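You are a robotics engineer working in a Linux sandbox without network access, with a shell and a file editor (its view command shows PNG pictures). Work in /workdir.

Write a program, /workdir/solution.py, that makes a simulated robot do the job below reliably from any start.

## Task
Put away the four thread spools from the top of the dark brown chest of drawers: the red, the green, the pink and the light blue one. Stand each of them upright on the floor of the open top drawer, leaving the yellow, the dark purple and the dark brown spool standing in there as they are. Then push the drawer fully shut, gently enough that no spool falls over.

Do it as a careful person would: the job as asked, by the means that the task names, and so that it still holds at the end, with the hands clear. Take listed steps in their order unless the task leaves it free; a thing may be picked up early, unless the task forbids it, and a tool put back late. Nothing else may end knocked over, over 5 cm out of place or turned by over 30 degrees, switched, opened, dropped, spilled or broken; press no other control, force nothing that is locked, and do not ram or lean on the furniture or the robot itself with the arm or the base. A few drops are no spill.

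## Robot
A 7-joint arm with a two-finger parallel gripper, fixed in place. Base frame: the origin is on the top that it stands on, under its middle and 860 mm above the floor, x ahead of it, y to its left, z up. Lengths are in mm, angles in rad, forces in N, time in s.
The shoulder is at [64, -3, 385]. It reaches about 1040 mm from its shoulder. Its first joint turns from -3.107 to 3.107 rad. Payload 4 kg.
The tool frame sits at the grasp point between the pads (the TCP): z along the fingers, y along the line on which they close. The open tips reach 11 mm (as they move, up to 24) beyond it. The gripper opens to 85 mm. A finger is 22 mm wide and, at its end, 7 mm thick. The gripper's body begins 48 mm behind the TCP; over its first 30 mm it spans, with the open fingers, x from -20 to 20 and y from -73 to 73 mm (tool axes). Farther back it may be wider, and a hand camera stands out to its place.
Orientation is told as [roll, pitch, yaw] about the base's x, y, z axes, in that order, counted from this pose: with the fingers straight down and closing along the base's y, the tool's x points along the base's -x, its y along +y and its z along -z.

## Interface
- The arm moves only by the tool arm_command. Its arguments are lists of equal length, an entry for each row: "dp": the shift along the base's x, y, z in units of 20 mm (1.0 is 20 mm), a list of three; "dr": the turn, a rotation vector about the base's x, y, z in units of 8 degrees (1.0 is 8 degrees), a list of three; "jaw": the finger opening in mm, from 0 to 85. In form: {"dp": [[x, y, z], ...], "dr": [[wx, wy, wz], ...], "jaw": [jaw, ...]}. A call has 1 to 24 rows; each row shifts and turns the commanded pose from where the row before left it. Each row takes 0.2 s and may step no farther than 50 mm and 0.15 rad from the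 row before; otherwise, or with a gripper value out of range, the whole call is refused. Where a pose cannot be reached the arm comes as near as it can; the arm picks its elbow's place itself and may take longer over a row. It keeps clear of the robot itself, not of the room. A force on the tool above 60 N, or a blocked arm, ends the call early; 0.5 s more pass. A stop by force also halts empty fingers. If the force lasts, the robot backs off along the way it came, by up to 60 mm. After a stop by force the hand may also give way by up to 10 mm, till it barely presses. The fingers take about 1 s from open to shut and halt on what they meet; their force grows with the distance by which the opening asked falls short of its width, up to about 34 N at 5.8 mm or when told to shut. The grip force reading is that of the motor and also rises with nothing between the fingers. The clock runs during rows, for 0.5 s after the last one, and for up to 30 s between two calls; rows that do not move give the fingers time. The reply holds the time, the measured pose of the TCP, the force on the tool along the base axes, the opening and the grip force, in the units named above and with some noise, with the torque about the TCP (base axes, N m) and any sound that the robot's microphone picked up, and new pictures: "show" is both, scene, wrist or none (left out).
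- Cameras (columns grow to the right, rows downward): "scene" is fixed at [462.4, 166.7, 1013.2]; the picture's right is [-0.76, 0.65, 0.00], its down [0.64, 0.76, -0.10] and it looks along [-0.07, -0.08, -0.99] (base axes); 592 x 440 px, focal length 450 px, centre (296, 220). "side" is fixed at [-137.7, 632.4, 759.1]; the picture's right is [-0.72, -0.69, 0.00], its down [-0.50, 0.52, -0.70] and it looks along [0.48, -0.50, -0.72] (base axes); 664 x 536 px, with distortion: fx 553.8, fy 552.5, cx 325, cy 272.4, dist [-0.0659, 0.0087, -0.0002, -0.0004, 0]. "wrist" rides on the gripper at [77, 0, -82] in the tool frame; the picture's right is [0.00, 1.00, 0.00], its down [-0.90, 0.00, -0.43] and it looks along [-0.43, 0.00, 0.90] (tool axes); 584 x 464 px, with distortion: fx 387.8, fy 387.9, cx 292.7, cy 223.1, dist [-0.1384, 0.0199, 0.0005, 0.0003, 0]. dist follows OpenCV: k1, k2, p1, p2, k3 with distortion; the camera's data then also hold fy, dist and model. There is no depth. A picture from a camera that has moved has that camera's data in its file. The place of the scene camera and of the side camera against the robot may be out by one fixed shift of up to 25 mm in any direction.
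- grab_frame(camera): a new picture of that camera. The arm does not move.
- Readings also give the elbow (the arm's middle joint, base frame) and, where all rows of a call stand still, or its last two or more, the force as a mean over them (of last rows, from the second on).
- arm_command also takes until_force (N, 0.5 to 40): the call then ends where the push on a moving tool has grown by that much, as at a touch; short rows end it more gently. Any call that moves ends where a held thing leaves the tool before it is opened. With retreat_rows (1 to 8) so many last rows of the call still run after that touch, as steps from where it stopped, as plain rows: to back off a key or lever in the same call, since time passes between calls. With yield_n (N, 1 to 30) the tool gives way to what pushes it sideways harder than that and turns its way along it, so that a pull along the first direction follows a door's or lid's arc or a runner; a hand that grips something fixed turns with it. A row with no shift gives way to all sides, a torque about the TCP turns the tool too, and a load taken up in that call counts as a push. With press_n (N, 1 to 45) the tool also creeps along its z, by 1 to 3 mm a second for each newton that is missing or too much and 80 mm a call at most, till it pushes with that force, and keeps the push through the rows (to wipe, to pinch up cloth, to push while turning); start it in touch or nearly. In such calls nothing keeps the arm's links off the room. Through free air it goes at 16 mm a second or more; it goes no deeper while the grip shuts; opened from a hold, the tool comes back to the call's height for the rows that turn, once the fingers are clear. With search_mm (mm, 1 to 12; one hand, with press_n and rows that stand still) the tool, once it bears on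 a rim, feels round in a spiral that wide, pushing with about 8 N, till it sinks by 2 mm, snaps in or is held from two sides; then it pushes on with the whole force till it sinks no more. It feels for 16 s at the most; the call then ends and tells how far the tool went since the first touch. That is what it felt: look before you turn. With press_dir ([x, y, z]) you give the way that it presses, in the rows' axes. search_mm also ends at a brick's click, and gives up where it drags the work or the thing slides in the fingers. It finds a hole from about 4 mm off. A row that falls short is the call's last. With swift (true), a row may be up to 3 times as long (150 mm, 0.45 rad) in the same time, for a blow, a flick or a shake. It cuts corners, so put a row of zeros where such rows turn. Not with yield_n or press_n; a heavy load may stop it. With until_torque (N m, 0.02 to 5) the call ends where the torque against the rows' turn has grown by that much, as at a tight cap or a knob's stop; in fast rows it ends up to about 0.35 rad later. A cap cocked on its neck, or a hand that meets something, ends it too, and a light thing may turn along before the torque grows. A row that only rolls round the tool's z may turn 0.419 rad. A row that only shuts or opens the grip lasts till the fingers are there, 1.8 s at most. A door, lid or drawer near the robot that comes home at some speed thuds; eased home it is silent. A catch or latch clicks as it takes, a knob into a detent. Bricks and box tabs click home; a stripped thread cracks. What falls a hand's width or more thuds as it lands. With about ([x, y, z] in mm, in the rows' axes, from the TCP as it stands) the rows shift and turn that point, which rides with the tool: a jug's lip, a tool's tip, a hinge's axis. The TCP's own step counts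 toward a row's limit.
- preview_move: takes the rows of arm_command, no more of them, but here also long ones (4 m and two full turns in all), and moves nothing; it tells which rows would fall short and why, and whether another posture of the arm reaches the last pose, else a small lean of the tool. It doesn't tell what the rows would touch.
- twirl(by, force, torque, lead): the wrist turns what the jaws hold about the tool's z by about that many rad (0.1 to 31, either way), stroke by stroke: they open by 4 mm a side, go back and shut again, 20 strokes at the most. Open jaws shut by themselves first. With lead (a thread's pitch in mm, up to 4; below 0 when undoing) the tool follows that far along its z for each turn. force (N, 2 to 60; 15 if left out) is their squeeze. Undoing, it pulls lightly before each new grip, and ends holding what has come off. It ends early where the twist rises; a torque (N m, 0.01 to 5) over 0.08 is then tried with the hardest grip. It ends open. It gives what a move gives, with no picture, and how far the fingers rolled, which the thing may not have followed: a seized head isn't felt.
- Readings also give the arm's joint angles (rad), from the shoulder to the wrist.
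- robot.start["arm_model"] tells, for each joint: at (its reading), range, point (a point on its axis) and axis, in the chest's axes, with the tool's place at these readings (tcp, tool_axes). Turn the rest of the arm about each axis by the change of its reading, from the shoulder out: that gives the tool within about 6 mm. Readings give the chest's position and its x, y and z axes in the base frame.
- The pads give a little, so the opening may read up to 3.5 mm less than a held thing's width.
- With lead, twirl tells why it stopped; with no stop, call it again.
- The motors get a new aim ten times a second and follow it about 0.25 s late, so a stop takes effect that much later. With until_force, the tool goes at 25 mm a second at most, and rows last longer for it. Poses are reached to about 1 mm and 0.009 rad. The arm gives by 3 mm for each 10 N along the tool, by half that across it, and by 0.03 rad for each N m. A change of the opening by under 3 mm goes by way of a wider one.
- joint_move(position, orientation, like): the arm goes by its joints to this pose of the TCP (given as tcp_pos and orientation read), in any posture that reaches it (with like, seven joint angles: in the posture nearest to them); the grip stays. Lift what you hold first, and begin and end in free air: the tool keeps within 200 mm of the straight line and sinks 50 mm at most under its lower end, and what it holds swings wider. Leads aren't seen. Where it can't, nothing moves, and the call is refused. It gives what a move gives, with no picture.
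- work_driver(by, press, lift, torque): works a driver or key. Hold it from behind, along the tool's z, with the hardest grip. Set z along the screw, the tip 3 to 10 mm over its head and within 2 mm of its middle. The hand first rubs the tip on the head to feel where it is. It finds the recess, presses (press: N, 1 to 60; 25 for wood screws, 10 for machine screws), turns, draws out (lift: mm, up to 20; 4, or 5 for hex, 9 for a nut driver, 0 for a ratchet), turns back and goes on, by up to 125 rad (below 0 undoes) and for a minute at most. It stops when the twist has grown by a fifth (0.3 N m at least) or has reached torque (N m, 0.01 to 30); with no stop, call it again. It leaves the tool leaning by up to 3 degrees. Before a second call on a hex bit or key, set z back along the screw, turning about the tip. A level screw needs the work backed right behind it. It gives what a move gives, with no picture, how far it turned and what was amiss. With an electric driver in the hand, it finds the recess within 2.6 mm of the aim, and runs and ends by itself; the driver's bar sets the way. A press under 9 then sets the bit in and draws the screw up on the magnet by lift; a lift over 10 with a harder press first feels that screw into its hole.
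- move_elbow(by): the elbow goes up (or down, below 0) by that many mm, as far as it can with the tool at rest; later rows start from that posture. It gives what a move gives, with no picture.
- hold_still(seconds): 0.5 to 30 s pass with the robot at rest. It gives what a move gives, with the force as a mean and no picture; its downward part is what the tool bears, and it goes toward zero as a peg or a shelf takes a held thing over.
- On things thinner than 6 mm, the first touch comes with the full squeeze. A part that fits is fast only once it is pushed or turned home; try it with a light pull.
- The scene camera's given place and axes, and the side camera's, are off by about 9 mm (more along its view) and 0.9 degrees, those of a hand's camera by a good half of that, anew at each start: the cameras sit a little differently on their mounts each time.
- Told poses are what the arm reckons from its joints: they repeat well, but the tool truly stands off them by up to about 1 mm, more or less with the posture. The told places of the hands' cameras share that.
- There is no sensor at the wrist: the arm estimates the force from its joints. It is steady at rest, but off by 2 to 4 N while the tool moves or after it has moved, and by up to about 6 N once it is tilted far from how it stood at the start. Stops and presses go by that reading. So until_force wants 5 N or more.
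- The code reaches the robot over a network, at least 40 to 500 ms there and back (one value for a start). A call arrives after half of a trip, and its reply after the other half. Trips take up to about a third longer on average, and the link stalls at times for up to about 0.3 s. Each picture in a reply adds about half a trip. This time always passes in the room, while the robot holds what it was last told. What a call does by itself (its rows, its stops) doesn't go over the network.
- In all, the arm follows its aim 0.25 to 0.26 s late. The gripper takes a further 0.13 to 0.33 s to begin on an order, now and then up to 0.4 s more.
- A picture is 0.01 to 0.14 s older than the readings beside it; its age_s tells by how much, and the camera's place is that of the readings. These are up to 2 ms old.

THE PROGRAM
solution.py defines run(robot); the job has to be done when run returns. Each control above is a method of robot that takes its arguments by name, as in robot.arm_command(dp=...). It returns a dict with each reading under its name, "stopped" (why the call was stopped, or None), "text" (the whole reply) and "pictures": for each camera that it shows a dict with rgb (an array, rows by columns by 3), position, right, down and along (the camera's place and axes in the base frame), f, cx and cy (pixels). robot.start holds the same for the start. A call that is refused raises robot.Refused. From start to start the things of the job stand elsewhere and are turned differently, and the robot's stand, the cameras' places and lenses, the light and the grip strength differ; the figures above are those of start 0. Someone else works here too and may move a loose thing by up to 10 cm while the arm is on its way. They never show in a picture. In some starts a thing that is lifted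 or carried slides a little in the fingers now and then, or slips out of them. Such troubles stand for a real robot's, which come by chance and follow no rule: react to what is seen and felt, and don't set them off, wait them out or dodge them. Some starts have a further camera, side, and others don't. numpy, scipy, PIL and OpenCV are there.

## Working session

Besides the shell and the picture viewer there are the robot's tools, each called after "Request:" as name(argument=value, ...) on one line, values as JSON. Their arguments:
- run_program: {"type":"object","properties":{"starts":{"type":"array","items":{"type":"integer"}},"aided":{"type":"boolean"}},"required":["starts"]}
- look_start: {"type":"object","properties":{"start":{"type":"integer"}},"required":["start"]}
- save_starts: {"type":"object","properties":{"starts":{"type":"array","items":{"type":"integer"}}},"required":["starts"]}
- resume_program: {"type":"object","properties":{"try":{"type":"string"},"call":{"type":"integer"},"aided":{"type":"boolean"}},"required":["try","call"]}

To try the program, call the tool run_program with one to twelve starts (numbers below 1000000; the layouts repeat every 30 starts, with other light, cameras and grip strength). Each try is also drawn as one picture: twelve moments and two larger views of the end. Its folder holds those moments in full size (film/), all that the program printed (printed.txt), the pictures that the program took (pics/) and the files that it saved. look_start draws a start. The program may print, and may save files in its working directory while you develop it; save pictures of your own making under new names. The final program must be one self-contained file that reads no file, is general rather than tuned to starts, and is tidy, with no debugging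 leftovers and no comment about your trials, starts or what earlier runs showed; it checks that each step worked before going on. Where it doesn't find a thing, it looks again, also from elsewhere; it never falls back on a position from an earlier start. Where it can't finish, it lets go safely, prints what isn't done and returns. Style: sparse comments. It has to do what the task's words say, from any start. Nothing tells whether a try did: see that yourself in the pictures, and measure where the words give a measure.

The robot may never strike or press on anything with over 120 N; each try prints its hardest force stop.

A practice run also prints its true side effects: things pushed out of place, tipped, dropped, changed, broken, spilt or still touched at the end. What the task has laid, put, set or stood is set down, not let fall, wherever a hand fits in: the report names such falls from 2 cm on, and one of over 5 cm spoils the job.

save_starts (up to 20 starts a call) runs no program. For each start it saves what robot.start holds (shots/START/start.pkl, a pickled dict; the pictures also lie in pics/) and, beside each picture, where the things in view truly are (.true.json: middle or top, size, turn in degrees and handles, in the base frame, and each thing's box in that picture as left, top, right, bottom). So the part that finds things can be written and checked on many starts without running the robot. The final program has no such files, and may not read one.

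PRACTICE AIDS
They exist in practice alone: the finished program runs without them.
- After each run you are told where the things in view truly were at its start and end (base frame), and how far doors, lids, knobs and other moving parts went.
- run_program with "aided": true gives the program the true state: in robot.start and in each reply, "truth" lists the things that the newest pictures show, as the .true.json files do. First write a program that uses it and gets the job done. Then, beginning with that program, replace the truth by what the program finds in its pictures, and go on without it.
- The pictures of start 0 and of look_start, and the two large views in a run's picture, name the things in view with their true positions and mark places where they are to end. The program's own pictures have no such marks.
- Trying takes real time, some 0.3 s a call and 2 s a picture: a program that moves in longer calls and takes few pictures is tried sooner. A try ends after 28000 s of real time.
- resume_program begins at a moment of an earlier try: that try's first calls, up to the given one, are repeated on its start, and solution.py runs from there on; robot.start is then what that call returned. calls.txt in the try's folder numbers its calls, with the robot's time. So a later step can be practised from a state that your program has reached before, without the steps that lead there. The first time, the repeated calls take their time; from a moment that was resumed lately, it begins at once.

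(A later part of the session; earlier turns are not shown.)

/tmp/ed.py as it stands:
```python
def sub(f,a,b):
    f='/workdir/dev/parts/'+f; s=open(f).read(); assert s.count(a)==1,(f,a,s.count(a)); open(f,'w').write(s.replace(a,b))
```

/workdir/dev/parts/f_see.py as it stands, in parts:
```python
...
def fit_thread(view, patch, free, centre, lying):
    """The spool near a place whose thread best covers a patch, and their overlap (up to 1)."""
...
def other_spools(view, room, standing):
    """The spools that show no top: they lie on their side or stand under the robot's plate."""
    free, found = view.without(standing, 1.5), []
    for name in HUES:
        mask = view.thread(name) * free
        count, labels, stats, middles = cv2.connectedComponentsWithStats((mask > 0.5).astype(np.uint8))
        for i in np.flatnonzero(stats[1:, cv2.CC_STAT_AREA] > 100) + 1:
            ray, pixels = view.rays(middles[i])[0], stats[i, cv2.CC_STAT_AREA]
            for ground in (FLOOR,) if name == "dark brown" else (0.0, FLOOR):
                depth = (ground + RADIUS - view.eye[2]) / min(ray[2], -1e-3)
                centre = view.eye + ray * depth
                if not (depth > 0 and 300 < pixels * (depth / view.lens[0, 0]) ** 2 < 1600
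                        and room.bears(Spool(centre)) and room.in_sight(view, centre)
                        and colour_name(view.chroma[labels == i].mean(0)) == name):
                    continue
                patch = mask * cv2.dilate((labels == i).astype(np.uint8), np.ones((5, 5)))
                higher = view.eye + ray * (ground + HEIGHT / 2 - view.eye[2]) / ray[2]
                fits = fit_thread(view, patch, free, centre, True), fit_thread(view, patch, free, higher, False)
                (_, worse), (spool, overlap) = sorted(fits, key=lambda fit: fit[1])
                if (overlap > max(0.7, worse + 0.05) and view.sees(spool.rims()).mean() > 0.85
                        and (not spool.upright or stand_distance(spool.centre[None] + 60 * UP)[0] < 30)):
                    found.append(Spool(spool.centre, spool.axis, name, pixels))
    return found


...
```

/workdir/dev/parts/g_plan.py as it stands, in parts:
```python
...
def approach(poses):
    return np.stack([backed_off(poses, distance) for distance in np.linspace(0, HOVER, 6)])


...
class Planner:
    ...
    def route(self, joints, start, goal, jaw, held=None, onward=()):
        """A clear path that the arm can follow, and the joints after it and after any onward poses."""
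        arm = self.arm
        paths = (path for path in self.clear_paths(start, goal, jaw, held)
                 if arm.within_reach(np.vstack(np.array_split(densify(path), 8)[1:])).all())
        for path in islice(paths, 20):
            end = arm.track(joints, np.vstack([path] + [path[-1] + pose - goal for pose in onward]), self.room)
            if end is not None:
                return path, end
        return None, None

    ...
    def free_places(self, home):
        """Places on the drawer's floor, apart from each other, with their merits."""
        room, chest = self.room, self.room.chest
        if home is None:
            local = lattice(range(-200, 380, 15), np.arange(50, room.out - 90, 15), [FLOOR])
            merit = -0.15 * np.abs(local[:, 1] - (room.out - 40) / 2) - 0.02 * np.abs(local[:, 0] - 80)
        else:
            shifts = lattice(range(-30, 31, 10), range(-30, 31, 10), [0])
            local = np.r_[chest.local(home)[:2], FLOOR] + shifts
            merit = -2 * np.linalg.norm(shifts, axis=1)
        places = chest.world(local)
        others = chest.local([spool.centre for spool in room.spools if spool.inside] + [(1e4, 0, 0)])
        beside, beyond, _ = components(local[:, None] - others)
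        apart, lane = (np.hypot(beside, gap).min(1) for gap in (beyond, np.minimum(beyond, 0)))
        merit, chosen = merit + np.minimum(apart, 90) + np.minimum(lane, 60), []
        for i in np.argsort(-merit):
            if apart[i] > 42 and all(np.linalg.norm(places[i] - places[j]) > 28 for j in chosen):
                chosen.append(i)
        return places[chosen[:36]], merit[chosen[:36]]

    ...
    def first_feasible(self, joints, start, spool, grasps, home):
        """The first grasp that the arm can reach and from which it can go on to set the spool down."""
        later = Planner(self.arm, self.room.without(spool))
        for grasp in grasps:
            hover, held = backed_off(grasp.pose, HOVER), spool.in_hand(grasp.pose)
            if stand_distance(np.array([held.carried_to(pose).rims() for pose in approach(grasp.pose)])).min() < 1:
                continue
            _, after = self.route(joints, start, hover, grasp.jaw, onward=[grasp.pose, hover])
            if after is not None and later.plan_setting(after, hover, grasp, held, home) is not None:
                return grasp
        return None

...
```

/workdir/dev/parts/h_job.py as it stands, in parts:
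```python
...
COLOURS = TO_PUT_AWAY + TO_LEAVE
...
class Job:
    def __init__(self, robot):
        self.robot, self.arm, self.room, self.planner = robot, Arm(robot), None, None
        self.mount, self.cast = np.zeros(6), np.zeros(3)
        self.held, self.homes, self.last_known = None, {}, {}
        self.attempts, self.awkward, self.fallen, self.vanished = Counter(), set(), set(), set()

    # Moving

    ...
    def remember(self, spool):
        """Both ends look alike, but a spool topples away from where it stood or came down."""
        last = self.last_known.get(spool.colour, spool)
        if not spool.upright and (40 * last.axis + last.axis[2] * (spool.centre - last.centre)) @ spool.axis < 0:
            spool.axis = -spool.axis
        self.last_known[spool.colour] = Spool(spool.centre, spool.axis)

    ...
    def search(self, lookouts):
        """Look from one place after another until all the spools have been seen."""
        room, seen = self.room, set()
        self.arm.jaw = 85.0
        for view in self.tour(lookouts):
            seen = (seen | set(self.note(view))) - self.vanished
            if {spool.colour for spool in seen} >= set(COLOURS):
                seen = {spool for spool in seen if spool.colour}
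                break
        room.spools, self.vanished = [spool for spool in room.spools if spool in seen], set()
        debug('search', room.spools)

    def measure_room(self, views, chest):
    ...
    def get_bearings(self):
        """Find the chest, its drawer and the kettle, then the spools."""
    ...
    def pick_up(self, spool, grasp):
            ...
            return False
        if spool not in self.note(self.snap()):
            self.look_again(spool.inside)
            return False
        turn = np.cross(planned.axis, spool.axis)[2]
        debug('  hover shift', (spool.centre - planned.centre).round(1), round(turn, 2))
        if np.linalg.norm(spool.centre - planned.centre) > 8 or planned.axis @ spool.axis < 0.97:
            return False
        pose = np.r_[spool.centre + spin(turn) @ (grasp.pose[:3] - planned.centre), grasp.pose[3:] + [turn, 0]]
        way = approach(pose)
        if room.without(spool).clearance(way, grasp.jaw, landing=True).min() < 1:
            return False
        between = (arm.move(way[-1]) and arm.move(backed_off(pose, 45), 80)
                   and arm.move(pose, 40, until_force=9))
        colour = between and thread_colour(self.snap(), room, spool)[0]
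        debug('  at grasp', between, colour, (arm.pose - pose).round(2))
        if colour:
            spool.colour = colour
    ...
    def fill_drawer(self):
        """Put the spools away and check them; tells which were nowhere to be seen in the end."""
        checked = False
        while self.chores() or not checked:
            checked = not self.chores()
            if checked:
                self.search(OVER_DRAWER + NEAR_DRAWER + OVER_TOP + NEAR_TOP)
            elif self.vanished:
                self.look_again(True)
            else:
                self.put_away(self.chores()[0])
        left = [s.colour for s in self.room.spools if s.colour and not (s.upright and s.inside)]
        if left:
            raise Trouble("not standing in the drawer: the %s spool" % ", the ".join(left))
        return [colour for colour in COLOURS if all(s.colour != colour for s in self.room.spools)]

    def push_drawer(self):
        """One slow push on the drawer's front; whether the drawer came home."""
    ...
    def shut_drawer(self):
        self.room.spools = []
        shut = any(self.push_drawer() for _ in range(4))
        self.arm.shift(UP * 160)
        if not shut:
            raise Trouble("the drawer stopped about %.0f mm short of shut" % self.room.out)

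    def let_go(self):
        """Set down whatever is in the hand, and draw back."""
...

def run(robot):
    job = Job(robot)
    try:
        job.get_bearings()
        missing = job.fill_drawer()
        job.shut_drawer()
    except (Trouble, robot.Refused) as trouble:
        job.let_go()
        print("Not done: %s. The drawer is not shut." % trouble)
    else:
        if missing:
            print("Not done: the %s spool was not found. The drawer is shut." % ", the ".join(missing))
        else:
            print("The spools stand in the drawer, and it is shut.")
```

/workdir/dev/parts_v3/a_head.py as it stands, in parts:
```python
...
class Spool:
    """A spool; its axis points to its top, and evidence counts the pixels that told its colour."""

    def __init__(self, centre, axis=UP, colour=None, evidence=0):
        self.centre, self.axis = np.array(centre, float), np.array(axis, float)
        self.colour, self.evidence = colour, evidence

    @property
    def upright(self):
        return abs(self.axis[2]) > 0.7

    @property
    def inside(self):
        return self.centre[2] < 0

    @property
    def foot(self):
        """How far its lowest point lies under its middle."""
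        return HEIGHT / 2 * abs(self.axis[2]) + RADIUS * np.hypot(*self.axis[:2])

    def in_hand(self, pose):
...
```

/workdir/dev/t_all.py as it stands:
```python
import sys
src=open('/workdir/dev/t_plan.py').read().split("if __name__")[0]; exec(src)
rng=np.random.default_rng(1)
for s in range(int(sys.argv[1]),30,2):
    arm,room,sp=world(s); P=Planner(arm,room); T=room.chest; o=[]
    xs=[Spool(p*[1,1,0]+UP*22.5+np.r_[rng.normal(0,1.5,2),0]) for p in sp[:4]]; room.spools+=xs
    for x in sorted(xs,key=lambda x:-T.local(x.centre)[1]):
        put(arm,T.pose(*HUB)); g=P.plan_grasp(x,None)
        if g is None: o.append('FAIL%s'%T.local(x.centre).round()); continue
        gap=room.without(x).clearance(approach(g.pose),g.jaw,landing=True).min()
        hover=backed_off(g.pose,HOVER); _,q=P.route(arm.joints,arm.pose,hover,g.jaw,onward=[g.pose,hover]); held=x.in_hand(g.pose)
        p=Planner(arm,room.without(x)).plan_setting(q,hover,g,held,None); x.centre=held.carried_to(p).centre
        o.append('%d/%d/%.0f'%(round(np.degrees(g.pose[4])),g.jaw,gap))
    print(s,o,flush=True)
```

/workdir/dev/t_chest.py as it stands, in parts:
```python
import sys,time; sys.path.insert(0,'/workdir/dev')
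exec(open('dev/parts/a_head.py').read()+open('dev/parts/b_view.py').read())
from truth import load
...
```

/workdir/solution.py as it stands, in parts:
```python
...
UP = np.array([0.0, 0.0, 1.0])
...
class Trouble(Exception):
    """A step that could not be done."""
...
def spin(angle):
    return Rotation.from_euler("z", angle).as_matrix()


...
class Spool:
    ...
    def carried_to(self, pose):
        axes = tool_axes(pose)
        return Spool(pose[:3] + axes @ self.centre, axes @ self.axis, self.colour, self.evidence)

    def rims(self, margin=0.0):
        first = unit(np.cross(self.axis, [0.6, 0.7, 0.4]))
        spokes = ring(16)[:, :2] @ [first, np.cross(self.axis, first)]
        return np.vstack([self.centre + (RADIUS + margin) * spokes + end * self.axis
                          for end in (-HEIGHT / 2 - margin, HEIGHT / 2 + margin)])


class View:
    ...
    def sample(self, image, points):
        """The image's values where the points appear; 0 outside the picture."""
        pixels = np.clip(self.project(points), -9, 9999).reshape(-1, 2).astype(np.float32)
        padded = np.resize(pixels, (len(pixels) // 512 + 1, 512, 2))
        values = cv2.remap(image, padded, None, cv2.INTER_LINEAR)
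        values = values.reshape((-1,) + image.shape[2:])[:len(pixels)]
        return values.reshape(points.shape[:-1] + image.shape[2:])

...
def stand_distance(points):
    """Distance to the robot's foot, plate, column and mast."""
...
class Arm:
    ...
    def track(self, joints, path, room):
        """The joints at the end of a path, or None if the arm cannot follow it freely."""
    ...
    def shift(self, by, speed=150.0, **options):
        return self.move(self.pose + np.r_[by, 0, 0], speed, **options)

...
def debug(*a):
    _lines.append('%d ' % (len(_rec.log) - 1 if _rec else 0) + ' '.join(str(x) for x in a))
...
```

```bash
cd /workdir && export OMP_NUM_THREADS=1; (timeout 540 python3 dev/t_lie.py 60 5 | tail -8 & (python3 dev/t_all.py 0; python3 dev/t_all.py 1) | grep -c -v FAIL; wait)
```

```text
30
9 0.79 4 2 [([40, 61], -61), ([280, 185], 180)] 16.8
10 0.0 7 2 [([156, 58], 2), ([280, 170], 180)] 17.3
1 0.0 7 fail [([381, 58], -83)] 0.0
22 0.79 4 fail [([-183, 102], 123)] 1.0
Counter({2: 35, 1: 23, 'fail': 2})
```

```bash
cd /workdir && python3 - <<'E'
exec(open('/tmp/ed.py').read())
sub('g_plan.py','''            if stand_distance(np.array([held.carried_to(pose).rims() for pose in approach(grasp.pose)])).min() < 1:
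                continue
''','''            swept = np.array([held.carried_to(pose).rims() for pose in approach(grasp.pose)])
            if stand_distance(swept).min() < 1:
                continue
''')
sub('g_plan.py','''        """Places on the drawer's floor, apart from each other, with their merits."""''','''        """Places on the drawer's floor with their merits: far from the spools, and not behind one."""''')
sub('f_see.py','''                fits = fit_thread(view, patch, free, centre, True), fit_thread(view, patch, free, higher, False)
''','''                fits = [fit_thread(view, patch, free, *guess) for guess in ((centre, True), (higher, False))]
''')
E
sh dev/build.sh && wc -l solution.py && awk 'length>110{print FILENAME": "FNR": "length}' solution.py; grep -n "debug\|open(\|pickle\|truth\|start [0-9]\|print(" solution.py; grep -n "#" solution.py; python3 -m pyflakes solution.py 2>&1 | head; python3 - <<'E'
import ast,re
src=open('/workdir/solution.py').read(); t=ast.parse(src)
names=set()
for n in ast.walk(t):
    if isinstance(n,(ast.FunctionDef,ast.ClassDef)): names.add(n.name)
    elif isinstance(n,ast.Name) and isinstance(n.ctx,ast.Store): names.add(n.id)
    elif isinstance(n,ast.Attribute) and isinstance(n.ctx,ast.Store): names.add(n.attr)
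    elif isinstance(n,ast.alias): names.add(n.asname or n.name)
print('used once:',[x for x in names if len(re.findall(r'\b'+re.escape(x)+r'\b',src))<2])
for f in ast.walk(t):
    if isinstance(f,ast.FunctionDef):
        st={n.id for n in ast.walk(f) if isinstance(n,ast.Name) and isinstance(n.ctx,ast.Store)}|{a.arg for a in f.args.args}
        ld={n.id for n in ast.walk(f) if isinstance(n,ast.Name) and isinstance(n.ctx,ast.Load)}
        if st-ld-{'_','self'}: print(f.name,st-ld-{'_','self'})
E
```

```text
1345 solution.py
solution.py: 915: 111
solution.py: 1089: 113
solution.py: 1184: 111
1241:            print("The %s spool slipped out of the fingers." % self.held.colour)
1340:        print("Not done: %s. The drawer is not shut." % trouble)
1343:            print("Not done: the %s spool was not found. The drawer is shut." % ", the ".join(missing))
1345:            print("The spools stand in the drawer, and it is shut.")
18:# A thread's hue is the direction of its (log R/G, log B/G) from that of grey things.
25:# The chest's local frame lies at the middle of its top's front edge, y pointing out.
262:    # The robot stands on the top, which bounds where the chest's origin can lie.
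805:# A pose in the free air over the drawer, in the chest's frame.
808:# A spool that is let go on its rim rights itself from up to 32 degrees off upright.
811:# The hand tilts by swing before it sets the spool down. With stands false, the grasp
812:# only serves to lay a fallen spool where it can be stood up.
825:    # To stand a spool up, the hand leans towards its top.
831:        # The spool's middle in the tool frame when the fingers end just short of the ground.
1024:# Poses to look from, in the chest's frame.
1043:    # Moving
1069:    # Looking
1170:    # Handling
python3.13: No module named pyflakes
used once: ['run']
other_spools {'count'}
```

```bash
cd /workdir && sed -n '915p;1089p;1184p' solution.py; python3 - <<'E'
exec(open('/tmp/ed.py').read())
sub('f_see.py',"count, labels, stats, middles","_, labels, stats, middles")
sub('g_plan.py','''            end = arm.track(joints, np.vstack([path] + [path[-1] + pose - goal for pose in onward]), self.room)
''','''            whole = np.vstack([path] + [path[-1] + pose - goal for pose in onward])
            end = arm.track(joints, whole, self.room)
''')
sub('h_job.py','''        if not spool.upright and (40 * last.axis + last.axis[2] * (spool.centre - last.centre)) @ spool.axis < 0:
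''','''        topward = 40 * last.axis + last.axis[2] * (spool.centre - last.centre)
        if not spool.upright and topward @ spool.axis < 0:
''')
sub('h_job.py','''        pose = np.r_[spool.centre + spin(turn) @ (grasp.pose[:3] - planned.centre), grasp.pose[3:] + [turn, 0]]
''','''        tcp = spool.centre + spin(turn) @ (grasp.pose[:3] - planned.centre)
        pose = np.r_[tcp, grasp.pose[3:] + [turn, 0]]
''')
sub('h_job.py','''self.vanished = Counter(), set(), set(), set()
''','''self.vanished = Counter(), set(), set(), set()
        self.stowed, self.shut = set(), False
''')
sub('h_job.py','''        debug('search', room.spools)
''','''        self.stowed = {spool.colour for spool in room.spools if spool.upright and spool.inside}
        debug('search', room.spools)
''')
sub('h_job.py','''        """Put the spools away and check them; tells which were nowhere to be seen in the end."""''','''        """Put the spools away, until a last look round finds nothing more to do."""''')
sub('h_job.py','''        left = [s.colour for s in self.room.spools if s.colour and not (s.upright and s.inside)]
        if left:
            raise Trouble("not standing in the drawer: the %s spool" % ", the ".join(left))
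        return [colour for colour in COLOURS if all(s.colour != colour for s in self.room.spools)]
''','''        if any(spool.colour and spool.colour not in self.stowed for spool in self.room.spools):
            raise Trouble("a spool could not be stood in the drawer")
''')
sub('h_job.py','''        shut = any(self.push_drawer() for _ in range(4))
        self.arm.shift(UP * 160)
        if not shut:
''','''        self.shut = any(self.push_drawer() for _ in range(4))
        self.arm.shift(UP * 160)
        if not self.shut:
''')
s=open('dev/parts/h_job.py').read()
s=s[:s.index("\n\ndef run(robot):")]+'''
    def report(self):
        missing = [colour for colour in COLOURS if colour not in self.stowed]
        if missing:
            print("Not done: the %s spool was not seen standing in the drawer." % ", the ".join(missing))
        else:
            print("All the spools stand in the drawer.")
        print("The drawer is shut." if self.shut else "Not done: the drawer is not shut.")


def run(robot):
    job = Job(robot)
    try:
        job.get_bearings()
        job.fill_drawer()
        job.shut_drawer()
    except (Trouble, robot.Refused) as trouble:
        print("Stopped: %s." % trouble)
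        job.let_go()
    job.report()
'''
open('dev/parts/h_job.py','w').write(s)
E
sh dev/build.sh && awk 'length>110{print FNR": "length}' solution.py; sed -n '/    def chores/,$p' solution.py
```

```text
            end = arm.track(joints, np.vstack([path] + [path[-1] + pose - goal for pose in onward]), self.room)
        if not spool.upright and (40 * last.axis + last.axis[2] * (spool.centre - last.centre)) @ spool.axis < 0:
        pose = np.r_[spool.centre + spin(turn) @ (grasp.pose[:3] - planned.centre), grasp.pose[3:] + [turn, 0]]
    def chores(self):
        """The spools still to be set down: fallen ones first, then from the front of the top."""
        spools = [s for s in self.room.spools if self.attempts[s.colour] < ATTEMPTS
                  and (s.colour in self.fallen or not (s.upright and s.inside))]
        return sorted(spools, key=lambda s: (s.colour is None or s.colour in self.awkward, s.upright,
                                             -self.room.chest.local(s.centre)[1]))

    def fill_drawer(self):
        """Put the spools away, until a last look round finds nothing more to do."""
        checked = False
        while self.chores() or not checked:
            checked = not self.chores()
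            if checked:
                self.search(OVER_DRAWER + NEAR_DRAWER + OVER_TOP + NEAR_TOP)
            elif self.vanished:
                self.look_again(True)
            else:
                self.put_away(self.chores()[0])
        if any(spool.colour and spool.colour not in self.stowed for spool in self.room.spools):
            raise Trouble("a spool could not be stood in the drawer")

    def push_drawer(self):
        """One slow push on the drawer's front; whether the drawer came home."""
        arm, room, inward = self.arm, self.room, np.r_[-self.room.chest.turn[:, 1], 0, 0]
        arm.jaw = PUSH_JAW
        push = self.from_any_posture(self.planner.plan_push)
        if push is None:
            raise Trouble("the hand found no way to the drawer's front")
        start, end, left = push
        if not self.travel(start, [end]):
            return False
        arm.move(end - 14 * inward, 100, until_force=30)
        shut = clicked = False
        for force in () if left else (10, 25, 35):
            arm.move(end + 14 * inward, 12, until_force=force)
            clicked |= "click" in arm.reading["text"]
            shut = (end - arm.pose)[:3] @ inward[:3] < (8 if clicked else 2)
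            if shut:
                break
        room.out = left + (end - arm.pose)[:3] @ inward[:3]
        arm.move(arm.pose - 45 * inward, 50)
        return shut

    def shut_drawer(self):
        self.room.spools = []
        self.shut = any(self.push_drawer() for _ in range(4))
        self.arm.shift(UP * 160)
        if not self.shut:
            raise Trouble("the drawer stopped about %.0f mm short of shut" % self.room.out)

    def let_go(self):
        """Set down whatever is in the hand, and draw back."""
        arm = self.arm
        if self.held and arm.width > EMPTY:
            arm.shift(UP * (FLOOR - arm.pose[2]), 25, until_force=6)
            arm.set_jaw(60)
            arm.move(backed_off(arm.pose, HOVER), 60, until_force=15)

    def report(self):
        missing = [colour for colour in COLOURS if colour not in self.stowed]
        if missing:
            print("Not done: the %s spool was not seen standing in the drawer." % ", the ".join(missing))
        else:
            print("All the spools stand in the drawer.")
        print("The drawer is shut." if self.shut else "Not done: the drawer is not shut.")


def run(robot):
    job = Job(robot)
    try:
        job.get_bearings()
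        job.fill_drawer()
        job.shut_drawer()
    except (Trouble, robot.Refused) as trouble:
        print("Stopped: %s." % trouble)
        job.let_go()
    job.report()
```

```bash
cd /workdir && python3 - <<'E'
exec(open('/tmp/ed.py').read())
sub('a_head.py','''    @property
    def foot(self):''','''    @property
    def stowed(self):
        return self.upright and self.inside

    @property
    def foot(self):''')
sub('h_job.py',"for spool in room.spools if spool.upright and spool.inside}","for spool in room.spools if spool.stowed}")
sub('h_job.py',"or not (s.upright and s.inside))]","or not s.stowed)]")
sub('h_job.py',"spool.colour and spool.colour not in self.stowed for","spool.colour and not spool.stowed for")
E
sh dev/build.sh && md5sum solution.py && grep -c debug solution.py; python3 -c "
import random; random.seed(20261223); L=random.sample(range(30),30); print([30*random.randrange(20,30000)+l for l in L])"
```

```text
8a4cfeb8c4c11d80b068ffa7b8a387f9  solution.py
0
[739341, 73697, 702796, 721139, 175352, 248728, 672143, 416313, 303382, 507326, 22115, 95844, 634478, 733617, 857520, 484511, 75439, 615885, 461140, 3274, 31128, 451782, 209461, 566646, 353540, 635534, 413529, 786385, 290827, 735133]
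```

Request:
run_program(starts=[739341,73697,702796,721139,175352,248728,672143,416313,303382,507326,22115,95844])

```text
start 739341: the program ran to its end; ended at 219 s after 90 calls; force stops 0; side effects: none; picture: runs/017_start739341/film.png
truly, at the start (base frame, mm): thread spool middle [255.0, 93.0, 23.0], turned 114.0 degrees; top chest drawer inside top [350.0, 193.0, -217.0], turned 180.0 degrees; thread spool middle [390.0, -47.0, 23.0], turned -37.0 degrees; thread spool middle [770.0, -15.0, 23.0], turned 174.0 degrees; thread spool middle [264.0, -90.0, 23.0], turned 69.0 degrees; top chest drawer middle [350.0, 256.0, -169.0], slid to 300.0 (shut 0.0, open 343.0); kettle switch middle [562.0, -24.0, 38.0], turned to 0.0 degrees (shut 0.0, open 14.0); kettle middle [586.0, -120.0, 114.0], turned 180.0 degrees; kettle lid middle [614.0, -121.0, 215.0], turned to -0.0 degrees (shut 0.0, open 82.0); kettle base middle [618.0, -120.0, 12.0], turned 180.0 degrees; kettle base cord middle [478.0, -286.0, 23.0]; kettle base plug middle [420.0, -338.0, 140.0], turned 180.0 degrees; desk lamp cord middle [198.0, -226.0, 38.0]; desk lamp plug middle [270.0, -338.0, 140.0], turned 180.0 degrees; thread spool middle [290.0, 163.0, -195.0], turned -12.0 degrees; thread spool middle [560.0, 233.0, -195.0], turned 5.0 degrees
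truly, at the end (base frame, mm): thread spool middle [435.0, -66.0, -195.0], turned 114.0 degrees; thread spool middle [659.0, -67.0, -195.0], turned 8.0 degrees; thread spool middle [359.0, -21.0, -195.0], turned 174.0 degrees; thread spool middle [494.0, 10.0, -195.0], turned 39.0 degrees; top chest drawer middle [350.0, -44.0, -169.0], slid to -0.0 (shut 0.0, open 343.0); kettle switch middle [562.0, -24.0, 38.0], turned to 0.0 degrees (shut 0.0, open 14.0); kettle middle [586.0, -120.0, 114.0], turned 180.0 degrees; thread spool middle [180.0, -47.0, -195.0], turned 150.0 degrees; kettle base middle [618.0, -120.0, 12.0], turned 180.0 degrees; kettle lid middle [614.0, -121.0, 215.0], turned to -0.0 degrees (shut 0.0, open 82.0); thread spool middle [290.0, -137.0, -195.0], turned -12.0 degrees; desk lamp cord middle [198.0, -226.0, 38.0]; thread spool middle [560.0, -67.0, -195.0], turned 5.0 degrees
truly, parts that move: top chest drawer slides from 0 (shut) to 343 (open) mm: 300 at the start, -0 to 300 on the way, -0 at the end; kettle switch turns from 0 (shut) to 14 (open) degrees: 0 at the start, 0 to 0 on the way, 0 at the end; kettle lid turns from 0 (shut) to 82 (open) degrees: -0 at the start, -0 to -0 on the way, -0 at the end; middle chest drawer slides from 0 (shut) to 343 (open) mm: 0 at the start, 0 to 0 on the way, 0 at the end
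All the spools stand in the drawer.
The drawer is shut.

start 73697: the program ran to its end; ended at 216 s after 102 calls; force stops 0; side effects: none; picture: runs/017_start73697/film.png
truly, at the start (base frame, mm): thread spool middle [691.0, 53.0, 23.0], turned 156.0 degrees; top chest drawer inside top [350.0, 193.0, -217.0], turned 180.0 degrees; thread spool middle [689.0, 1.0, 23.0], turned 108.0 degrees; thread spool middle [792.0, -157.0, 23.0], turned -113.0 degrees; thread spool middle [402.0, -76.0, 23.0], turned 106.0 degrees; top chest drawer middle [350.0, 256.0, -169.0], slid to 300.0 (shut 0.0, open 343.0); kettle lid middle [614.0, -121.0, 215.0], turned to -0.0 degrees (shut 0.0, open 82.0); kettle base plug middle [420.0, -338.0, 140.0], turned 180.0 degrees; kettle middle [586.0, -120.0, 114.0], turned 180.0 degrees; kettle base cord middle [478.0, -286.0, 23.0]; desk lamp plug middle [270.0, -338.0, 140.0], turned 180.0 degrees; kettle switch middle [562.0, -24.0, 38.0], turned to 0.0 degrees (shut 0.0, open 14.0); kettle base middle [618.0, -120.0, 12.0], turned 180.0 degrees; desk lamp cord middle [198.0, -226.0, 38.0]
truly, at the end (base frame, mm): thread spool middle [436.0, -64.0, -195.0], turned 158.0 degrees; thread spool middle [660.0, -63.0, -195.0], turned 154.0 degrees; thread spool middle [495.0, -18.0, -195.0], turned -127.0 degrees; thread spool middle [346.0, -65.0, -195.0], turned 121.0 degrees; top chest drawer middle [350.0, -44.0, -169.0], slid to -0.0 (shut 0.0, open 343.0); kettle switch middle [562.0, -24.0, 38.0], turned to 0.0 degrees (shut 0.0, open 14.0); kettle middle [586.0, -120.0, 114.0], turned 180.0 degrees; thread spool middle [180.0, -47.0, -195.0], turned 150.0 degrees; kettle base middle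 [618.0, -120.0, 12.0], turned 180.0 degrees; kettle lid middle [614.0, -121.0, 215.0], turned to -0.0 degrees (shut 0.0, open 82.0); thread spool middle [290.0, -137.0, -195.0], turned -12.0 degrees; desk lamp cord middle [198.0, -226.0, 38.0]; thread spool middle [560.0, -67.0, -195.0], turned 5.0 degrees
truly, parts that move: top chest drawer slides from 0 (shut) to 343 (open) mm: 300 at the start, -0 to 300 on the way, -0 at the end; kettle lid turns from 0 (shut) to 82 (open) degrees: -0 at the start, -0 to -0 on the way, -0 at the end; kettle switch turns from 0 (shut) to 14 (open) degrees: 0 at the start, 0 to 0 on the way, 0 at the end; middle chest drawer slides from 0 (shut) to 343 (open) mm: 0 at the start, 0 to 0 on the way, 0 at the end; desk lamp switch slides from 0 (shut) to 2 (open) mm: -0 at the start, -0 to -0 on the way, -0 at the end
All the spools stand in the drawer.
The drawer is shut.

start 702796: the program ran to its end; ended at 285 s after 118 calls; force stops 0; side effects: none; picture: runs/017_start702796/film.png
truly, at the start (base frame, mm): thread spool middle [349.0, 68.0, 23.0], turned 164.0 degrees; top chest drawer inside top [350.0, 193.0, -217.0], turned 180.0 degrees; thread spool middle [429.0, -52.0, 23.0], turned -3.0 degrees; thread spool middle [773.0, 19.0, 23.0], turned -159.0 degrees; thread spool middle [519.0, 17.0, 23.0], turned 150.0 degrees; top chest drawer middle [350.0, 256.0, -169.0], slid to 300.0 (shut 0.0, open 343.0)
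truly, at the end (base frame, mm): thread spool middle [436.0, -68.0, -195.0], turned -179.0 degrees; thread spool middle [496.0, 5.0, -195.0], turned -152.0 degrees; thread spool middle [343.0, -64.0, -195.0], turned -157.0 degrees; thread spool middle [658.0, -66.0, -195.0], turned 167.0 degrees; top chest drawer middle [350.0, -44.0, -169.0], slid to -0.0 (shut 0.0, open 343.0); kettle switch middle [562.0, -24.0, 38.0], turned to 0.0 degrees (shut 0.0, open 14.0); kettle middle [586.0, -120.0, 114.0], turned 180.0 degrees; thread spool middle [180.0, -47.0, -195.0], turned 150.0 degrees; kettle base middle [618.0, -120.0, 12.0], turned 180.0 degrees; kettle lid middle [614.0, -121.0, 215.0], turned to -0.0 degrees (shut 0.0, open 82.0); thread spool middle [290.0, -137.0, -195.0], turned -12.0 degrees; desk lamp cord middle [198.0, -226.0, 38.0]; thread spool middle [560.0, -67.0, -195.0], turned 5.0 degrees
truly, parts that move: top chest drawer slides from 0 (shut) to 343 (open) mm: 300 at the start, -0 to 300 on the way, -0 at the end; kettle lid turns from 0 (shut) to 82 (open) degrees: -0 at the start, -0 to -0 on the way, -0 at the end; kettle switch turns from 0 (shut) to 14 (open) degrees: 0 at the start, 0 to 0 on the way, 0 at the end
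The green spool slipped out of the fingers.
All the spools stand in the drawer.
The drawer is shut.

start 721139: the program ran to its end; ended at 386 s after 163 calls; force stops 0; side effects: spool green tipped; picture: runs/017_start721139/film.png
truly, at the start (base frame, mm): thread spool middle [331.0, -221.0, 23.0], turned -5.0 degrees; top chest drawer inside top [384.0, -111.0, -217.0], turned 135.0 degrees; thread spool middle [238.0, -250.0, 23.0], turned 69.0 degrees; thread spool middle [572.0, -527.0, 23.0], turned -153.0 degrees; thread spool middle [177.0, -262.0, 23.0], turned 93.0 degrees; top chest drawer middle [429.0, -66.0, -169.0], slid to 300.0 (shut 0.0, open 343.0); kettle lid middle [349.0, -520.0, 215.0], turned to -0.0 degrees (shut 0.0, open 82.0); kettle middle [330.0, -500.0, 114.0], turned 135.0 degrees; kettle switch middle [381.0, -414.0, 38.0], turned to 0.0 degrees (shut 0.0, open 14.0); kettle base middle [352.0, -522.0, 12.0], turned 135.0 degrees; kettle base cord middle [136.0, -540.0, 23.0]; kettle base plug middle [58.0, -536.0, 140.0], turned 135.0 degrees
truly, at the end (base frame, mm): thread spool middle [263.0, -351.0, -195.0], turned -5.0 degrees; thread spool middle [207.0, -296.0, -195.0], turned 67.0 degrees; thread spool middle [422.0, -511.0, -195.0], turned -125.0 degrees; thread spool middle [338.0, -363.0, -195.0], turned 110.0 degrees; top chest drawer middle [216.0, -279.0, -169.0], slid to -0.0 (shut 0.0, open 343.0); kettle switch middle [381.0, -414.0, 38.0], turned to 0.0 degrees (shut 0.0, open 14.0); kettle middle [330.0, -500.0, 114.0], turned 135.0 degrees; thread spool middle [94.0, -161.0, -195.0], turned 105.0 degrees; kettle base middle [352.0, -522.0, 12.0], turned 135.0 degrees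; kettle lid middle [349.0, -520.0, 215.0], turned to -0.0 degrees (shut 0.0, open 82.0); thread spool middle [108.0, -302.0, -195.0], turned -57.0 degrees; thread spool middle [349.0, -443.0, -195.0], turned -40.0 degrees; desk lamp cord middle [-20.0, -300.0, 38.0]
truly, parts that move: top chest drawer slides from 0 (shut) to 343 (open) mm: 300 at the start, -0 to 300.2 on the way, -0 at the end; kettle lid turns from 0 (shut) to 82 (open) degrees: -0 at the start, -0 to -0 on the way, -0 at the end; kettle switch turns from 0 (shut) to 14 (open) degrees: 0 at the start, 0 to 0 on the way, 0 at the end; middle chest drawer slides from 0 (shut) to 343 (open) mm: 0 at the start, 0 to 0 on the way, 0 at the end; desk lamp switch slides from 0 (shut) to 2 (open) mm: -0 at the start, -0 to -0 on the way, -0 at the end
The green spool slipped out of the fingers.
All the spools stand in the drawer.
The drawer is shut.

start 175352: the program ran to its end; ended at 209 s after 92 calls; force stops 0; side effects: none; picture: runs/017_start175352/film.png
truly, at the start (base frame, mm): thread spool middle [341.0, 434.0, 23.0], turned -121.0 degrees; top chest drawer inside top [111.0, 384.0, -217.0], turned -135.0 degrees; thread spool middle [319.0, 264.0, 23.0], turned 67.0 degrees; thread spool middle [416.0, 431.0, 23.0], turned -79.0 degrees; thread spool middle [315.0, 150.0, 23.0], turned 91.0 degrees; top chest drawer middle [66.0, 429.0, -169.0], slid to 300.0 (shut 0.0, open 343.0)
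truly, at the end (base frame, mm): thread spool middle [352.0, 264.0, -195.0], turned -103.0 degrees; thread spool middle [534.0, 400.0, -195.0], turned 112.0 degrees; thread spool middle [290.0, 199.0, -195.0], turned -80.0 degrees; thread spool middle [362.0, 337.0, -195.0], turned 91.0 degrees; top chest drawer middle [279.0, 216.0, -169.0], slid to -0.0 (shut 0.0, open 343.0); kettle switch middle [414.0, 381.0, 38.0], turned to 0.0 degrees (shut 0.0, open 14.0); kettle middle [500.0, 330.0, 114.0], turned -135.0 degrees; thread spool middle [160.0, 94.0, -195.0], turned -165.0 degrees; kettle base middle [522.0, 352.0, 12.0], turned -135.0 degrees; kettle lid middle [520.0, 349.0, 215.0], turned to -0.0 degrees (shut 0.0, open 82.0); thread spool middle [302.0, 108.0, -195.0], turned 33.0 degrees; thread spool middle [443.0, 349.0, -195.0], turned 50.0 degrees; desk lamp cord middle [300.0, -20.0, 38.0]
truly, parts that move: top chest drawer slides from 0 (shut) to 343 (open) mm: 300 at the start, -0 to 300 on the way, -0 at the end; kettle lid turns from 0 (shut) to 82 (open) degrees: -0 at the start, -0 to -0 on the way, -0 at the end; kettle switch turns from 0 (shut) to 14 (open) degrees: 0 at the start, 0 to 0 on the way, 0 at the end; middle chest drawer slides from 0 (shut) to 343 (open) mm: 0 at the start, 0 to 0 on the way, 0 at the end
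All the spools stand in the drawer.
The drawer is shut.

start 248728: the program ran to its end; ended at 216 s after 92 calls; force stops 0; side effects: none; picture: runs/017_start248728/film.png
truly, at the start (base frame, mm): thread spool middle [336.0, -103.0, 23.0], turned 8.0 degrees; top chest drawer inside top [350.0, 193.0, -217.0], turned 180.0 degrees; thread spool middle [765.0, 88.0, 23.0], turned 65.0 degrees; thread spool middle [576.0, 5.0, 23.0], turned 163.0 degrees; thread spool middle [332.0, -41.0, 23.0], turned -151.0 degrees; top chest drawer middle [350.0, 256.0, -169.0], slid to 300.0 (shut 0.0, open 343.0); kettle base plug middle [420.0, -338.0, 140.0], turned -180.0 degrees; kettle lid middle [615.0, -121.0, 215.0], turned to -0.0 degrees (shut 0.0, open 82.0); desk lamp plug middle [270.0, -338.0, 140.0], turned -180.0 degrees; kettle middle [587.0, -120.0, 114.0], turned -180.0 degrees; kettle base cord middle [478.0, -286.0, 23.0]; kettle base middle [618.0, -120.0, 12.0], turned -180.0 degrees; kettle switch middle [563.0, -23.0, 38.0], turned to 0.0 degrees (shut 0.0, open 14.0); desk lamp cord middle [198.0, -226.0, 38.0]
truly, at the end (base frame, mm): thread spool middle [493.0, -18.0, -195.0], turned 23.0 degrees; thread spool middle [434.0, -64.0, -195.0], turned 66.0 degrees; thread spool middle [659.0, -65.0, -195.0], turned 147.0 degrees; thread spool middle [344.0, -51.0, -195.0], turned -165.0 degrees; top chest drawer middle [350.0, -44.0, -169.0], slid to -0.0 (shut 0.0, open 343.0); kettle switch middle [563.0, -23.0, 38.0], turned to 0.0 degrees (shut 0.0, open 14.0); kettle middle [587.0, -120.0, 114.0], turned -180.0 degrees; thread spool middle [180.0, -47.0, -195.0], turned 150.0 degrees; kettle base middle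 [618.0, -120.0, 12.0], turned -180.0 degrees; kettle lid middle [615.0, -121.0, 215.0], turned to -0.0 degrees (shut 0.0, open 82.0); thread spool middle [290.0, -137.0, -195.0], turned -12.0 degrees; desk lamp cord middle [198.0, -226.0, 38.0]; thread spool middle [560.0, -67.0, -195.0], turned 5.0 degrees
truly, parts that move: top chest drawer slides from 0 (shut) to 343 (open) mm: 300 at the start, -0 to 300 on the way, -0 at the end; kettle lid turns from 0 (shut) to 82 (open) degrees: -0 at the start, -0 to -0 on the way, -0 at the end; kettle switch turns from 0 (shut) to 14 (open) degrees: 0 at the start, 0 to 0 on the way, 0 at the end; middle chest drawer slides from 0 (shut) to 343 (open) mm: 0 at the start, 0 to 0 on the way, 0 at the end
All the spools stand in the drawer.
The drawer is shut.

start 672143: the program ran to its end; ended at 180 s after 89 calls; force stops 0; side effects: none; picture: runs/017_start672143/film.png
truly, at the start (base frame, mm): thread spool middle [464.0, 19.0, 23.0], turned -169.0 degrees; top chest drawer inside top [350.0, 193.0, -217.0], turned 180.0 degrees; thread spool middle [596.0, 23.0, 23.0], turned -116.0 degrees; thread spool middle [783.0, 89.0, 23.0], turned 125.0 degrees; thread spool middle [643.0, 97.0, 23.0], turned 45.0 degrees; top chest drawer middle [350.0, 256.0, -169.0], slid to 300.0 (shut 0.0, open 343.0); kettle lid middle [614.0, -121.0, 215.0], turned to -0.0 degrees (shut 0.0, open 82.0); kettle middle [586.0, -120.0, 114.0], turned 180.0 degrees; kettle switch middle [562.0, -24.0, 38.0], turned to 0.0 degrees (shut 0.0, open 14.0); kettle base middle [618.0, -120.0, 12.0], turned 180.0 degrees; kettle base plug middle [420.0, -338.0, 140.0], turned 180.0 degrees; kettle base cord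 middle [478.0, -286.0, 23.0]; desk lamp plug middle [270.0, -338.0, 140.0], turned 180.0 degrees
truly, at the end (base frame, mm): thread spool middle [494.0, -18.0, -195.0], turned -168.0 degrees; thread spool middle [343.0, -63.0, -195.0], turned -115.0 degrees; thread spool middle [658.0, -64.0, -195.0], turned 155.0 degrees; thread spool middle [434.0, -63.0, -195.0], turned 58.0 degrees; top chest drawer middle [350.0, -44.0, -169.0], slid to -0.0 (shut 0.0, open 343.0); kettle switch middle [562.0, -24.0, 38.0], turned to 0.0 degrees (shut 0.0, open 14.0); kettle middle [586.0, -120.0, 114.0], turned 180.0 degrees; thread spool middle [180.0, -47.0, -195.0], turned 150.0 degrees; kettle base middle [618.0, -120.0, 12.0], turned 180.0 degrees; kettle lid middle [614.0, -121.0, 215.0], turned to -0.0 degrees (shut 0.0, open 82.0); thread spool middle [290.0, -137.0, -195.0], turned -12.0 degrees; desk lamp cord middle [198.0, -226.0, 38.0]; thread spool middle [560.0, -67.0, -195.0], turned 5.0 degrees
truly, parts that move: top chest drawer slides from 0 (shut) to 343 (open) mm: 300 at the start, -0 to 300 on the way, -0 at the end; kettle lid turns from 0 (shut) to 82 (open) degrees: -0 at the start, -0 to -0 on the way, -0 at the end; kettle switch turns from 0 (shut) to 14 (open) degrees: 0 at the start, 0 to 0 on the way, 0 at the end; middle chest drawer slides from 0 (shut) to 343 (open) mm: 0 at the start, 0 to 0 on the way, 0 at the end
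All the spools stand in the drawer.
The drawer is shut.

start 416313: the program ran to its end; ended at 215 s after 92 calls; force stops 0; side effects: none; picture: runs/017_start416313/film.png
truly, at the start (base frame, mm): thread spool middle [411.0, 21.0, 23.0], turned -108.0 degrees; top chest drawer inside top [350.0, 193.0, -217.0], turned 180.0 degrees; thread spool middle [720.0, 43.0, 23.0], turned 173.0 degrees; thread spool middle [771.0, -92.0, 23.0], turned -28.0 degrees; thread spool middle [382.0, -105.0, 23.0], turned 94.0 degrees; top chest drawer middle [350.0, 256.0, -169.0], slid to 300.0 (shut 0.0, open 343.0); kettle lid middle [615.0, -121.0, 215.0], turned to -0.0 degrees (shut 0.0, open 82.0); kettle base plug middle [420.0, -338.0, 140.0], turned -180.0 degrees; kettle middle [587.0, -120.0, 114.0], turned -180.0 degrees; kettle base cord middle [478.0, -286.0, 23.0]; desk lamp plug middle [270.0, -338.0, 140.0], turned -180.0 degrees; kettle switch middle [563.0, -23.0, 38.0], turned to 0.0 degrees (shut 0.0, open 14.0); kettle base middle [618.0, -120.0, 12.0], turned -180.0 degrees; desk lamp cord middle [198.0, -226.0, 38.0]
truly, at the end (base frame, mm): thread spool middle [659.0, -61.0, -195.0], turned -52.0 degrees; thread spool middle [434.0, -62.0, -195.0], turned 173.0 degrees; thread spool middle [343.0, -47.0, -195.0], turned -10.0 degrees; thread spool middle [496.0, -18.0, -195.0], turned 169.0 degrees; top chest drawer middle [350.0, -44.0, -169.0], slid to -0.0 (shut 0.0, open 343.0); kettle switch middle [563.0, -23.0, 38.0], turned to 0.0 degrees (shut 0.0, open 14.0); kettle middle [587.0, -120.0, 114.0], turned -180.0 degrees; thread spool middle [180.0, -47.0, -195.0], turned 150.0 degrees; kettle base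 middle [618.0, -120.0, 12.0], turned -180.0 degrees; kettle lid middle [615.0, -121.0, 215.0], turned to -0.0 degrees (shut 0.0, open 82.0); thread spool middle [290.0, -137.0, -195.0], turned -12.0 degrees; desk lamp cord middle [198.0, -226.0, 38.0]; thread spool middle [560.0, -67.0, -195.0], turned 5.0 degrees
truly, parts that move: top chest drawer slides from 0 (shut) to 343 (open) mm: 300 at the start, -0 to 300 on the way, -0 at the end; kettle lid turns from 0 (shut) to 82 (open) degrees: -0 at the start, -0 to -0 on the way, -0 at the end; kettle switch turns from 0 (shut) to 14 (open) degrees: 0 at the start, 0 to 0 on the way, 0 at the end
All the spools stand in the drawer.
The drawer is shut.

start 303382: the program ran to its end; ended at 201 s after 93 calls; force stops 0; side effects: none; picture: runs/017_start303382/film.png
truly, at the start (base frame, mm): thread spool middle [121.0, 234.0, 23.0], turned 123.0 degrees; top chest drawer inside top [76.0, 349.0, -217.0], turned -135.0 degrees; thread spool middle [548.0, 448.0, 23.0], turned -25.0 degrees; thread spool middle [458.0, 468.0, 23.0], turned -17.0 degrees; thread spool middle [299.0, 241.0, 23.0], turned 8.0 degrees; top chest drawer middle [31.0, 393.0, -169.0], slid to 300.0 (shut 0.0, open 343.0); kettle switch middle [379.0, 346.0, 38.0], turned to 0.0 degrees (shut 0.0, open 14.0); kettle lid middle [484.0, 314.0, 215.0], turned to -0.0 degrees (shut 0.0, open 82.0); kettle middle [464.0, 295.0, 114.0], turned -135.0 degrees; kettle base middle [486.0, 317.0, 12.0], turned -135.0 degrees; thread spool middle [54.0, 285.0, -195.0], turned 33.0 degrees; thread spool middle [196.0, 525.0, -195.0], turned 50.0 degrees
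truly, at the end (base frame, mm): thread spool middle [299.0, 163.0, -195.0], turned 123.0 degrees; thread spool middle [213.0, 181.0, -195.0], turned -24.0 degrees; thread spool middle [342.0, 247.0, -195.0], turned -1.0 degrees; thread spool middle [477.0, 386.0, -195.0], turned 22.0 degrees; top chest drawer middle [243.0, 181.0, -169.0], slid to -0.0 (shut 0.0, open 343.0); kettle switch middle [379.0, 346.0, 38.0], turned to 0.0 degrees (shut 0.0, open 14.0); kettle middle [464.0, 295.0, 114.0], turned -135.0 degrees; thread spool middle [125.0, 59.0, -195.0], turned -165.0 degrees; kettle base middle [486.0, 317.0, 12.0], turned -135.0 degrees; kettle lid middle [484.0, 314.0, 215.0], turned to -0.0 degrees (shut 0.0, open 82.0); thread spool middle [267.0, 73.0, -195.0], turned 33.0 degrees; desk lamp cord middle [264.0, -55.0, 38.0]; thread spool middle [408.0, 313.0, -195.0], turned 50.0 degrees
truly, parts that move: top chest drawer slides from 0 (shut) to 343 (open) mm: 300 at the start, -0 to 300 on the way, -0 at the end; kettle switch turns from 0 (shut) to 14 (open) degrees: 0 at the start, 0 to 0 on the way, 0 at the end; kettle lid turns from 0 (shut) to 82 (open) degrees: -0 at the start, -0 to -0 on the way, -0 at the end; middle chest drawer slides from 0 (shut) to 343 (open) mm: 0 at the start, 0 to 0 on the way, 0 at the end
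All the spools stand in the drawer.
The drawer is shut.

start 507326: the program ran to its end; ended at 224 s after 99 calls; force stops 0; side effects: none; picture: runs/017_start507326/film.png
truly, at the start (base frame, mm): thread spool middle [284.0, 283.0, 23.0], turned -57.0 degrees; top chest drawer inside top [111.0, 384.0, -217.0], turned -135.0 degrees; thread spool middle [351.0, 438.0, 23.0], turned 50.0 degrees; thread spool middle [474.0, 555.0, 23.0], turned 118.0 degrees; thread spool middle [217.0, 293.0, 23.0], turned -53.0 degrees; top chest drawer middle [66.0, 429.0, -169.0], slid to 300.0 (shut 0.0, open 343.0); kettle lid middle [520.0, 349.0, 215.0], turned to -0.0 degrees (shut 0.0, open 82.0); kettle middle [500.0, 330.0, 114.0], turned -135.0 degrees; kettle switch middle [414.0, 381.0, 38.0], turned to 0.0 degrees (shut 0.0, open 14.0); kettle base plug middle [536.0, 58.0, 140.0], turned -135.0 degrees; kettle base middle [522.0, 352.0, 12.0], turned -135.0 degrees; kettle base cord middle [540.0, 136.0, 23.0]; desk lamp plug middle [430.0, -48.0, 140.0], turned -135.0 degrees
truly, at the end (base frame, mm): thread spool middle [362.0, 336.0, -195.0], turned -57.0 degrees; thread spool middle [533.0, 399.0, -195.0], turned 95.0 degrees; thread spool middle [351.0, 261.0, -195.0], turned 115.0 degrees; thread spool middle [278.0, 209.0, -195.0], turned -52.0 degrees; top chest drawer middle [279.0, 216.0, -169.0], slid to -0.0 (shut 0.0, open 343.0); kettle switch middle [414.0, 381.0, 38.0], turned to 0.0 degrees (shut 0.0, open 14.0); kettle middle [500.0, 330.0, 114.0], turned -135.0 degrees; thread spool middle [160.0, 94.0, -195.0], turned -165.0 degrees; kettle base middle [522.0, 352.0, 12.0], turned -135.0 degrees; kettle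 lid middle [520.0, 349.0, 215.0], turned to -0.0 degrees (shut 0.0, open 82.0); thread spool middle [302.0, 108.0, -195.0], turned 33.0 degrees; desk lamp cord middle [300.0, -20.0, 38.0]; thread spool middle [443.0, 349.0, -195.0], turned 50.0 degrees
truly, parts that move: top chest drawer slides from 0 (shut) to 343 (open) mm: 300 at the start, -0 to 300 on the way, -0 at the end; kettle lid turns from 0 (shut) to 82 (open) degrees: -0 at the start, -0 to -0 on the way, -0 at the end; kettle switch turns from 0 (shut) to 14 (open) degrees: 0 at the start, 0 to 0 on the way, 0 at the end; middle chest drawer slides from 0 (shut) to 343 (open) mm: 0 at the start, 0 to 0 on the way, 0 at the end
All the spools stand in the drawer.
The drawer is shut.

start 22115: the program ran to its end; ended at 262 s after 108 calls; force stops 0; side effects: none; picture: runs/017_start22115/film.png
truly, at the start (base frame, mm): thread spool middle [330.0, 261.0, 23.0], turned -103.0 degrees; top chest drawer inside top [111.0, 384.0, -217.0], turned -135.0 degrees; thread spool middle [175.0, 208.0, 23.0], turned 129.0 degrees; thread spool middle [542.0, 581.0, 23.0], turned -21.0 degrees; thread spool middle [234.0, 281.0, 23.0], turned 16.0 degrees; top chest drawer middle [66.0, 429.0, -169.0], slid to 300.0 (shut 0.0, open 343.0)
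truly, at the end (base frame, mm): thread spool middle [362.0, 337.0, -195.0], turned -116.0 degrees; thread spool middle [289.0, 199.0, -195.0], turned 144.0 degrees; thread spool middle [512.0, 422.0, -195.0], turned 7.0 degrees; thread spool middle [351.0, 264.0, -195.0], turned 31.0 degrees; top chest drawer middle [279.0, 216.0, -169.0], slid to -0.0 (shut 0.0, open 343.0); kettle switch middle [414.0, 381.0, 38.0], turned to 0.0 degrees (shut 0.0, open 14.0); kettle middle [500.0, 330.0, 114.0], turned -135.0 degrees; thread spool middle [160.0, 94.0, -195.0], turned -165.0 degrees; kettle base middle [522.0, 352.0, 12.0], turned -135.0 degrees; kettle lid middle [520.0, 349.0, 215.0], turned to -0.0 degrees (shut 0.0, open 82.0); thread spool middle [302.0, 108.0, -195.0], turned 33.0 degrees; desk lamp cord middle [300.0, -20.0, 38.0]; thread spool middle [443.0, 349.0, -195.0], turned 50.0 degrees
truly, parts that move: top chest drawer slides from 0 (shut) to 343 (open) mm: 300 at the start, -0 to 300 on the way, -0 at the end; kettle lid turns from 0 (shut) to 82 (open) degrees: -0 at the start, -0 to -0 on the way, -0 at the end; kettle switch turns from 0 (shut) to 14 (open) degrees: 0 at the start, 0 to 0 on the way, 0 at the end
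All the spools stand in the drawer.
The drawer is shut.

start 95844: the program ran to its end; ended at 217 s after 106 calls; force stops 0; side effects: none; picture: runs/017_start95844/film.png
truly, at the start (base frame, mm): thread spool middle [396.0, -7.0, 23.0], turned -59.0 degrees; top chest drawer inside top [350.0, 193.0, -217.0], turned 180.0 degrees; thread spool middle [707.0, 75.0, 23.0], turned -96.0 degrees; thread spool middle [765.0, -1.0, 23.0], turned -40.0 degrees; thread spool middle [443.0, 58.0, 23.0], turned -130.0 degrees; top chest drawer middle [350.0, 256.0, -169.0], slid to 300.0 (shut 0.0, open 343.0); kettle lid middle [614.0, -121.0, 215.0], turned to -0.0 degrees (shut 0.0, open 82.0); kettle middle [586.0, -120.0, 114.0], turned 180.0 degrees; kettle switch middle [562.0, -24.0, 38.0], turned to 0.0 degrees (shut 0.0, open 14.0); kettle base middle [618.0, -120.0, 12.0], turned 180.0 degrees; kettle base plug middle [420.0, -338.0, 140.0], turned 180.0 degrees; kettle base cord middle [478.0, -286.0, 23.0]; desk lamp plug middle [270.0, -338.0, 140.0], turned 180.0 degrees; desk lamp cord middle [198.0, -226.0, 38.0]
truly, at the end (base frame, mm): thread spool middle [494.0, -21.0, -195.0], turned -60.0 degrees; thread spool middle [434.0, -67.0, -195.0], turned -97.0 degrees; thread spool middle [359.0, -23.0, -195.0], turned -41.0 degrees; thread spool middle [658.0, -65.0, -195.0], turned -86.0 degrees; top chest drawer middle [350.0, -44.0, -169.0], slid to -0.0 (shut 0.0, open 343.0); kettle switch middle [562.0, -24.0, 38.0], turned to 0.0 degrees (shut 0.0, open 14.0); kettle middle [586.0, -120.0, 114.0], turned 180.0 degrees; thread spool middle [180.0, -47.0, -195.0], turned 150.0 degrees; kettle base middle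 [618.0, -120.0, 12.0], turned 180.0 degrees; kettle lid middle [614.0, -121.0, 215.0], turned to -0.0 degrees (shut 0.0, open 82.0); thread spool middle [290.0, -137.0, -195.0], turned -12.0 degrees; desk lamp cord middle [198.0, -226.0, 38.0]; thread spool middle [560.0, -67.0, -195.0], turned 5.0 degrees
truly, parts that move: top chest drawer slides from 0 (shut) to 343 (open) mm: 300 at the start, -0 to 300 on the way, -0 at the end; kettle lid turns from 0 (shut) to 82 (open) degrees: -0 at the start, -0 to -0 on the way, -0 at the end; kettle switch turns from 0 (shut) to 14 (open) degrees: 0 at the start, 0 to 0 on the way, 0 at the end
All the spools stand in the drawer.
The drawer is shut.
```

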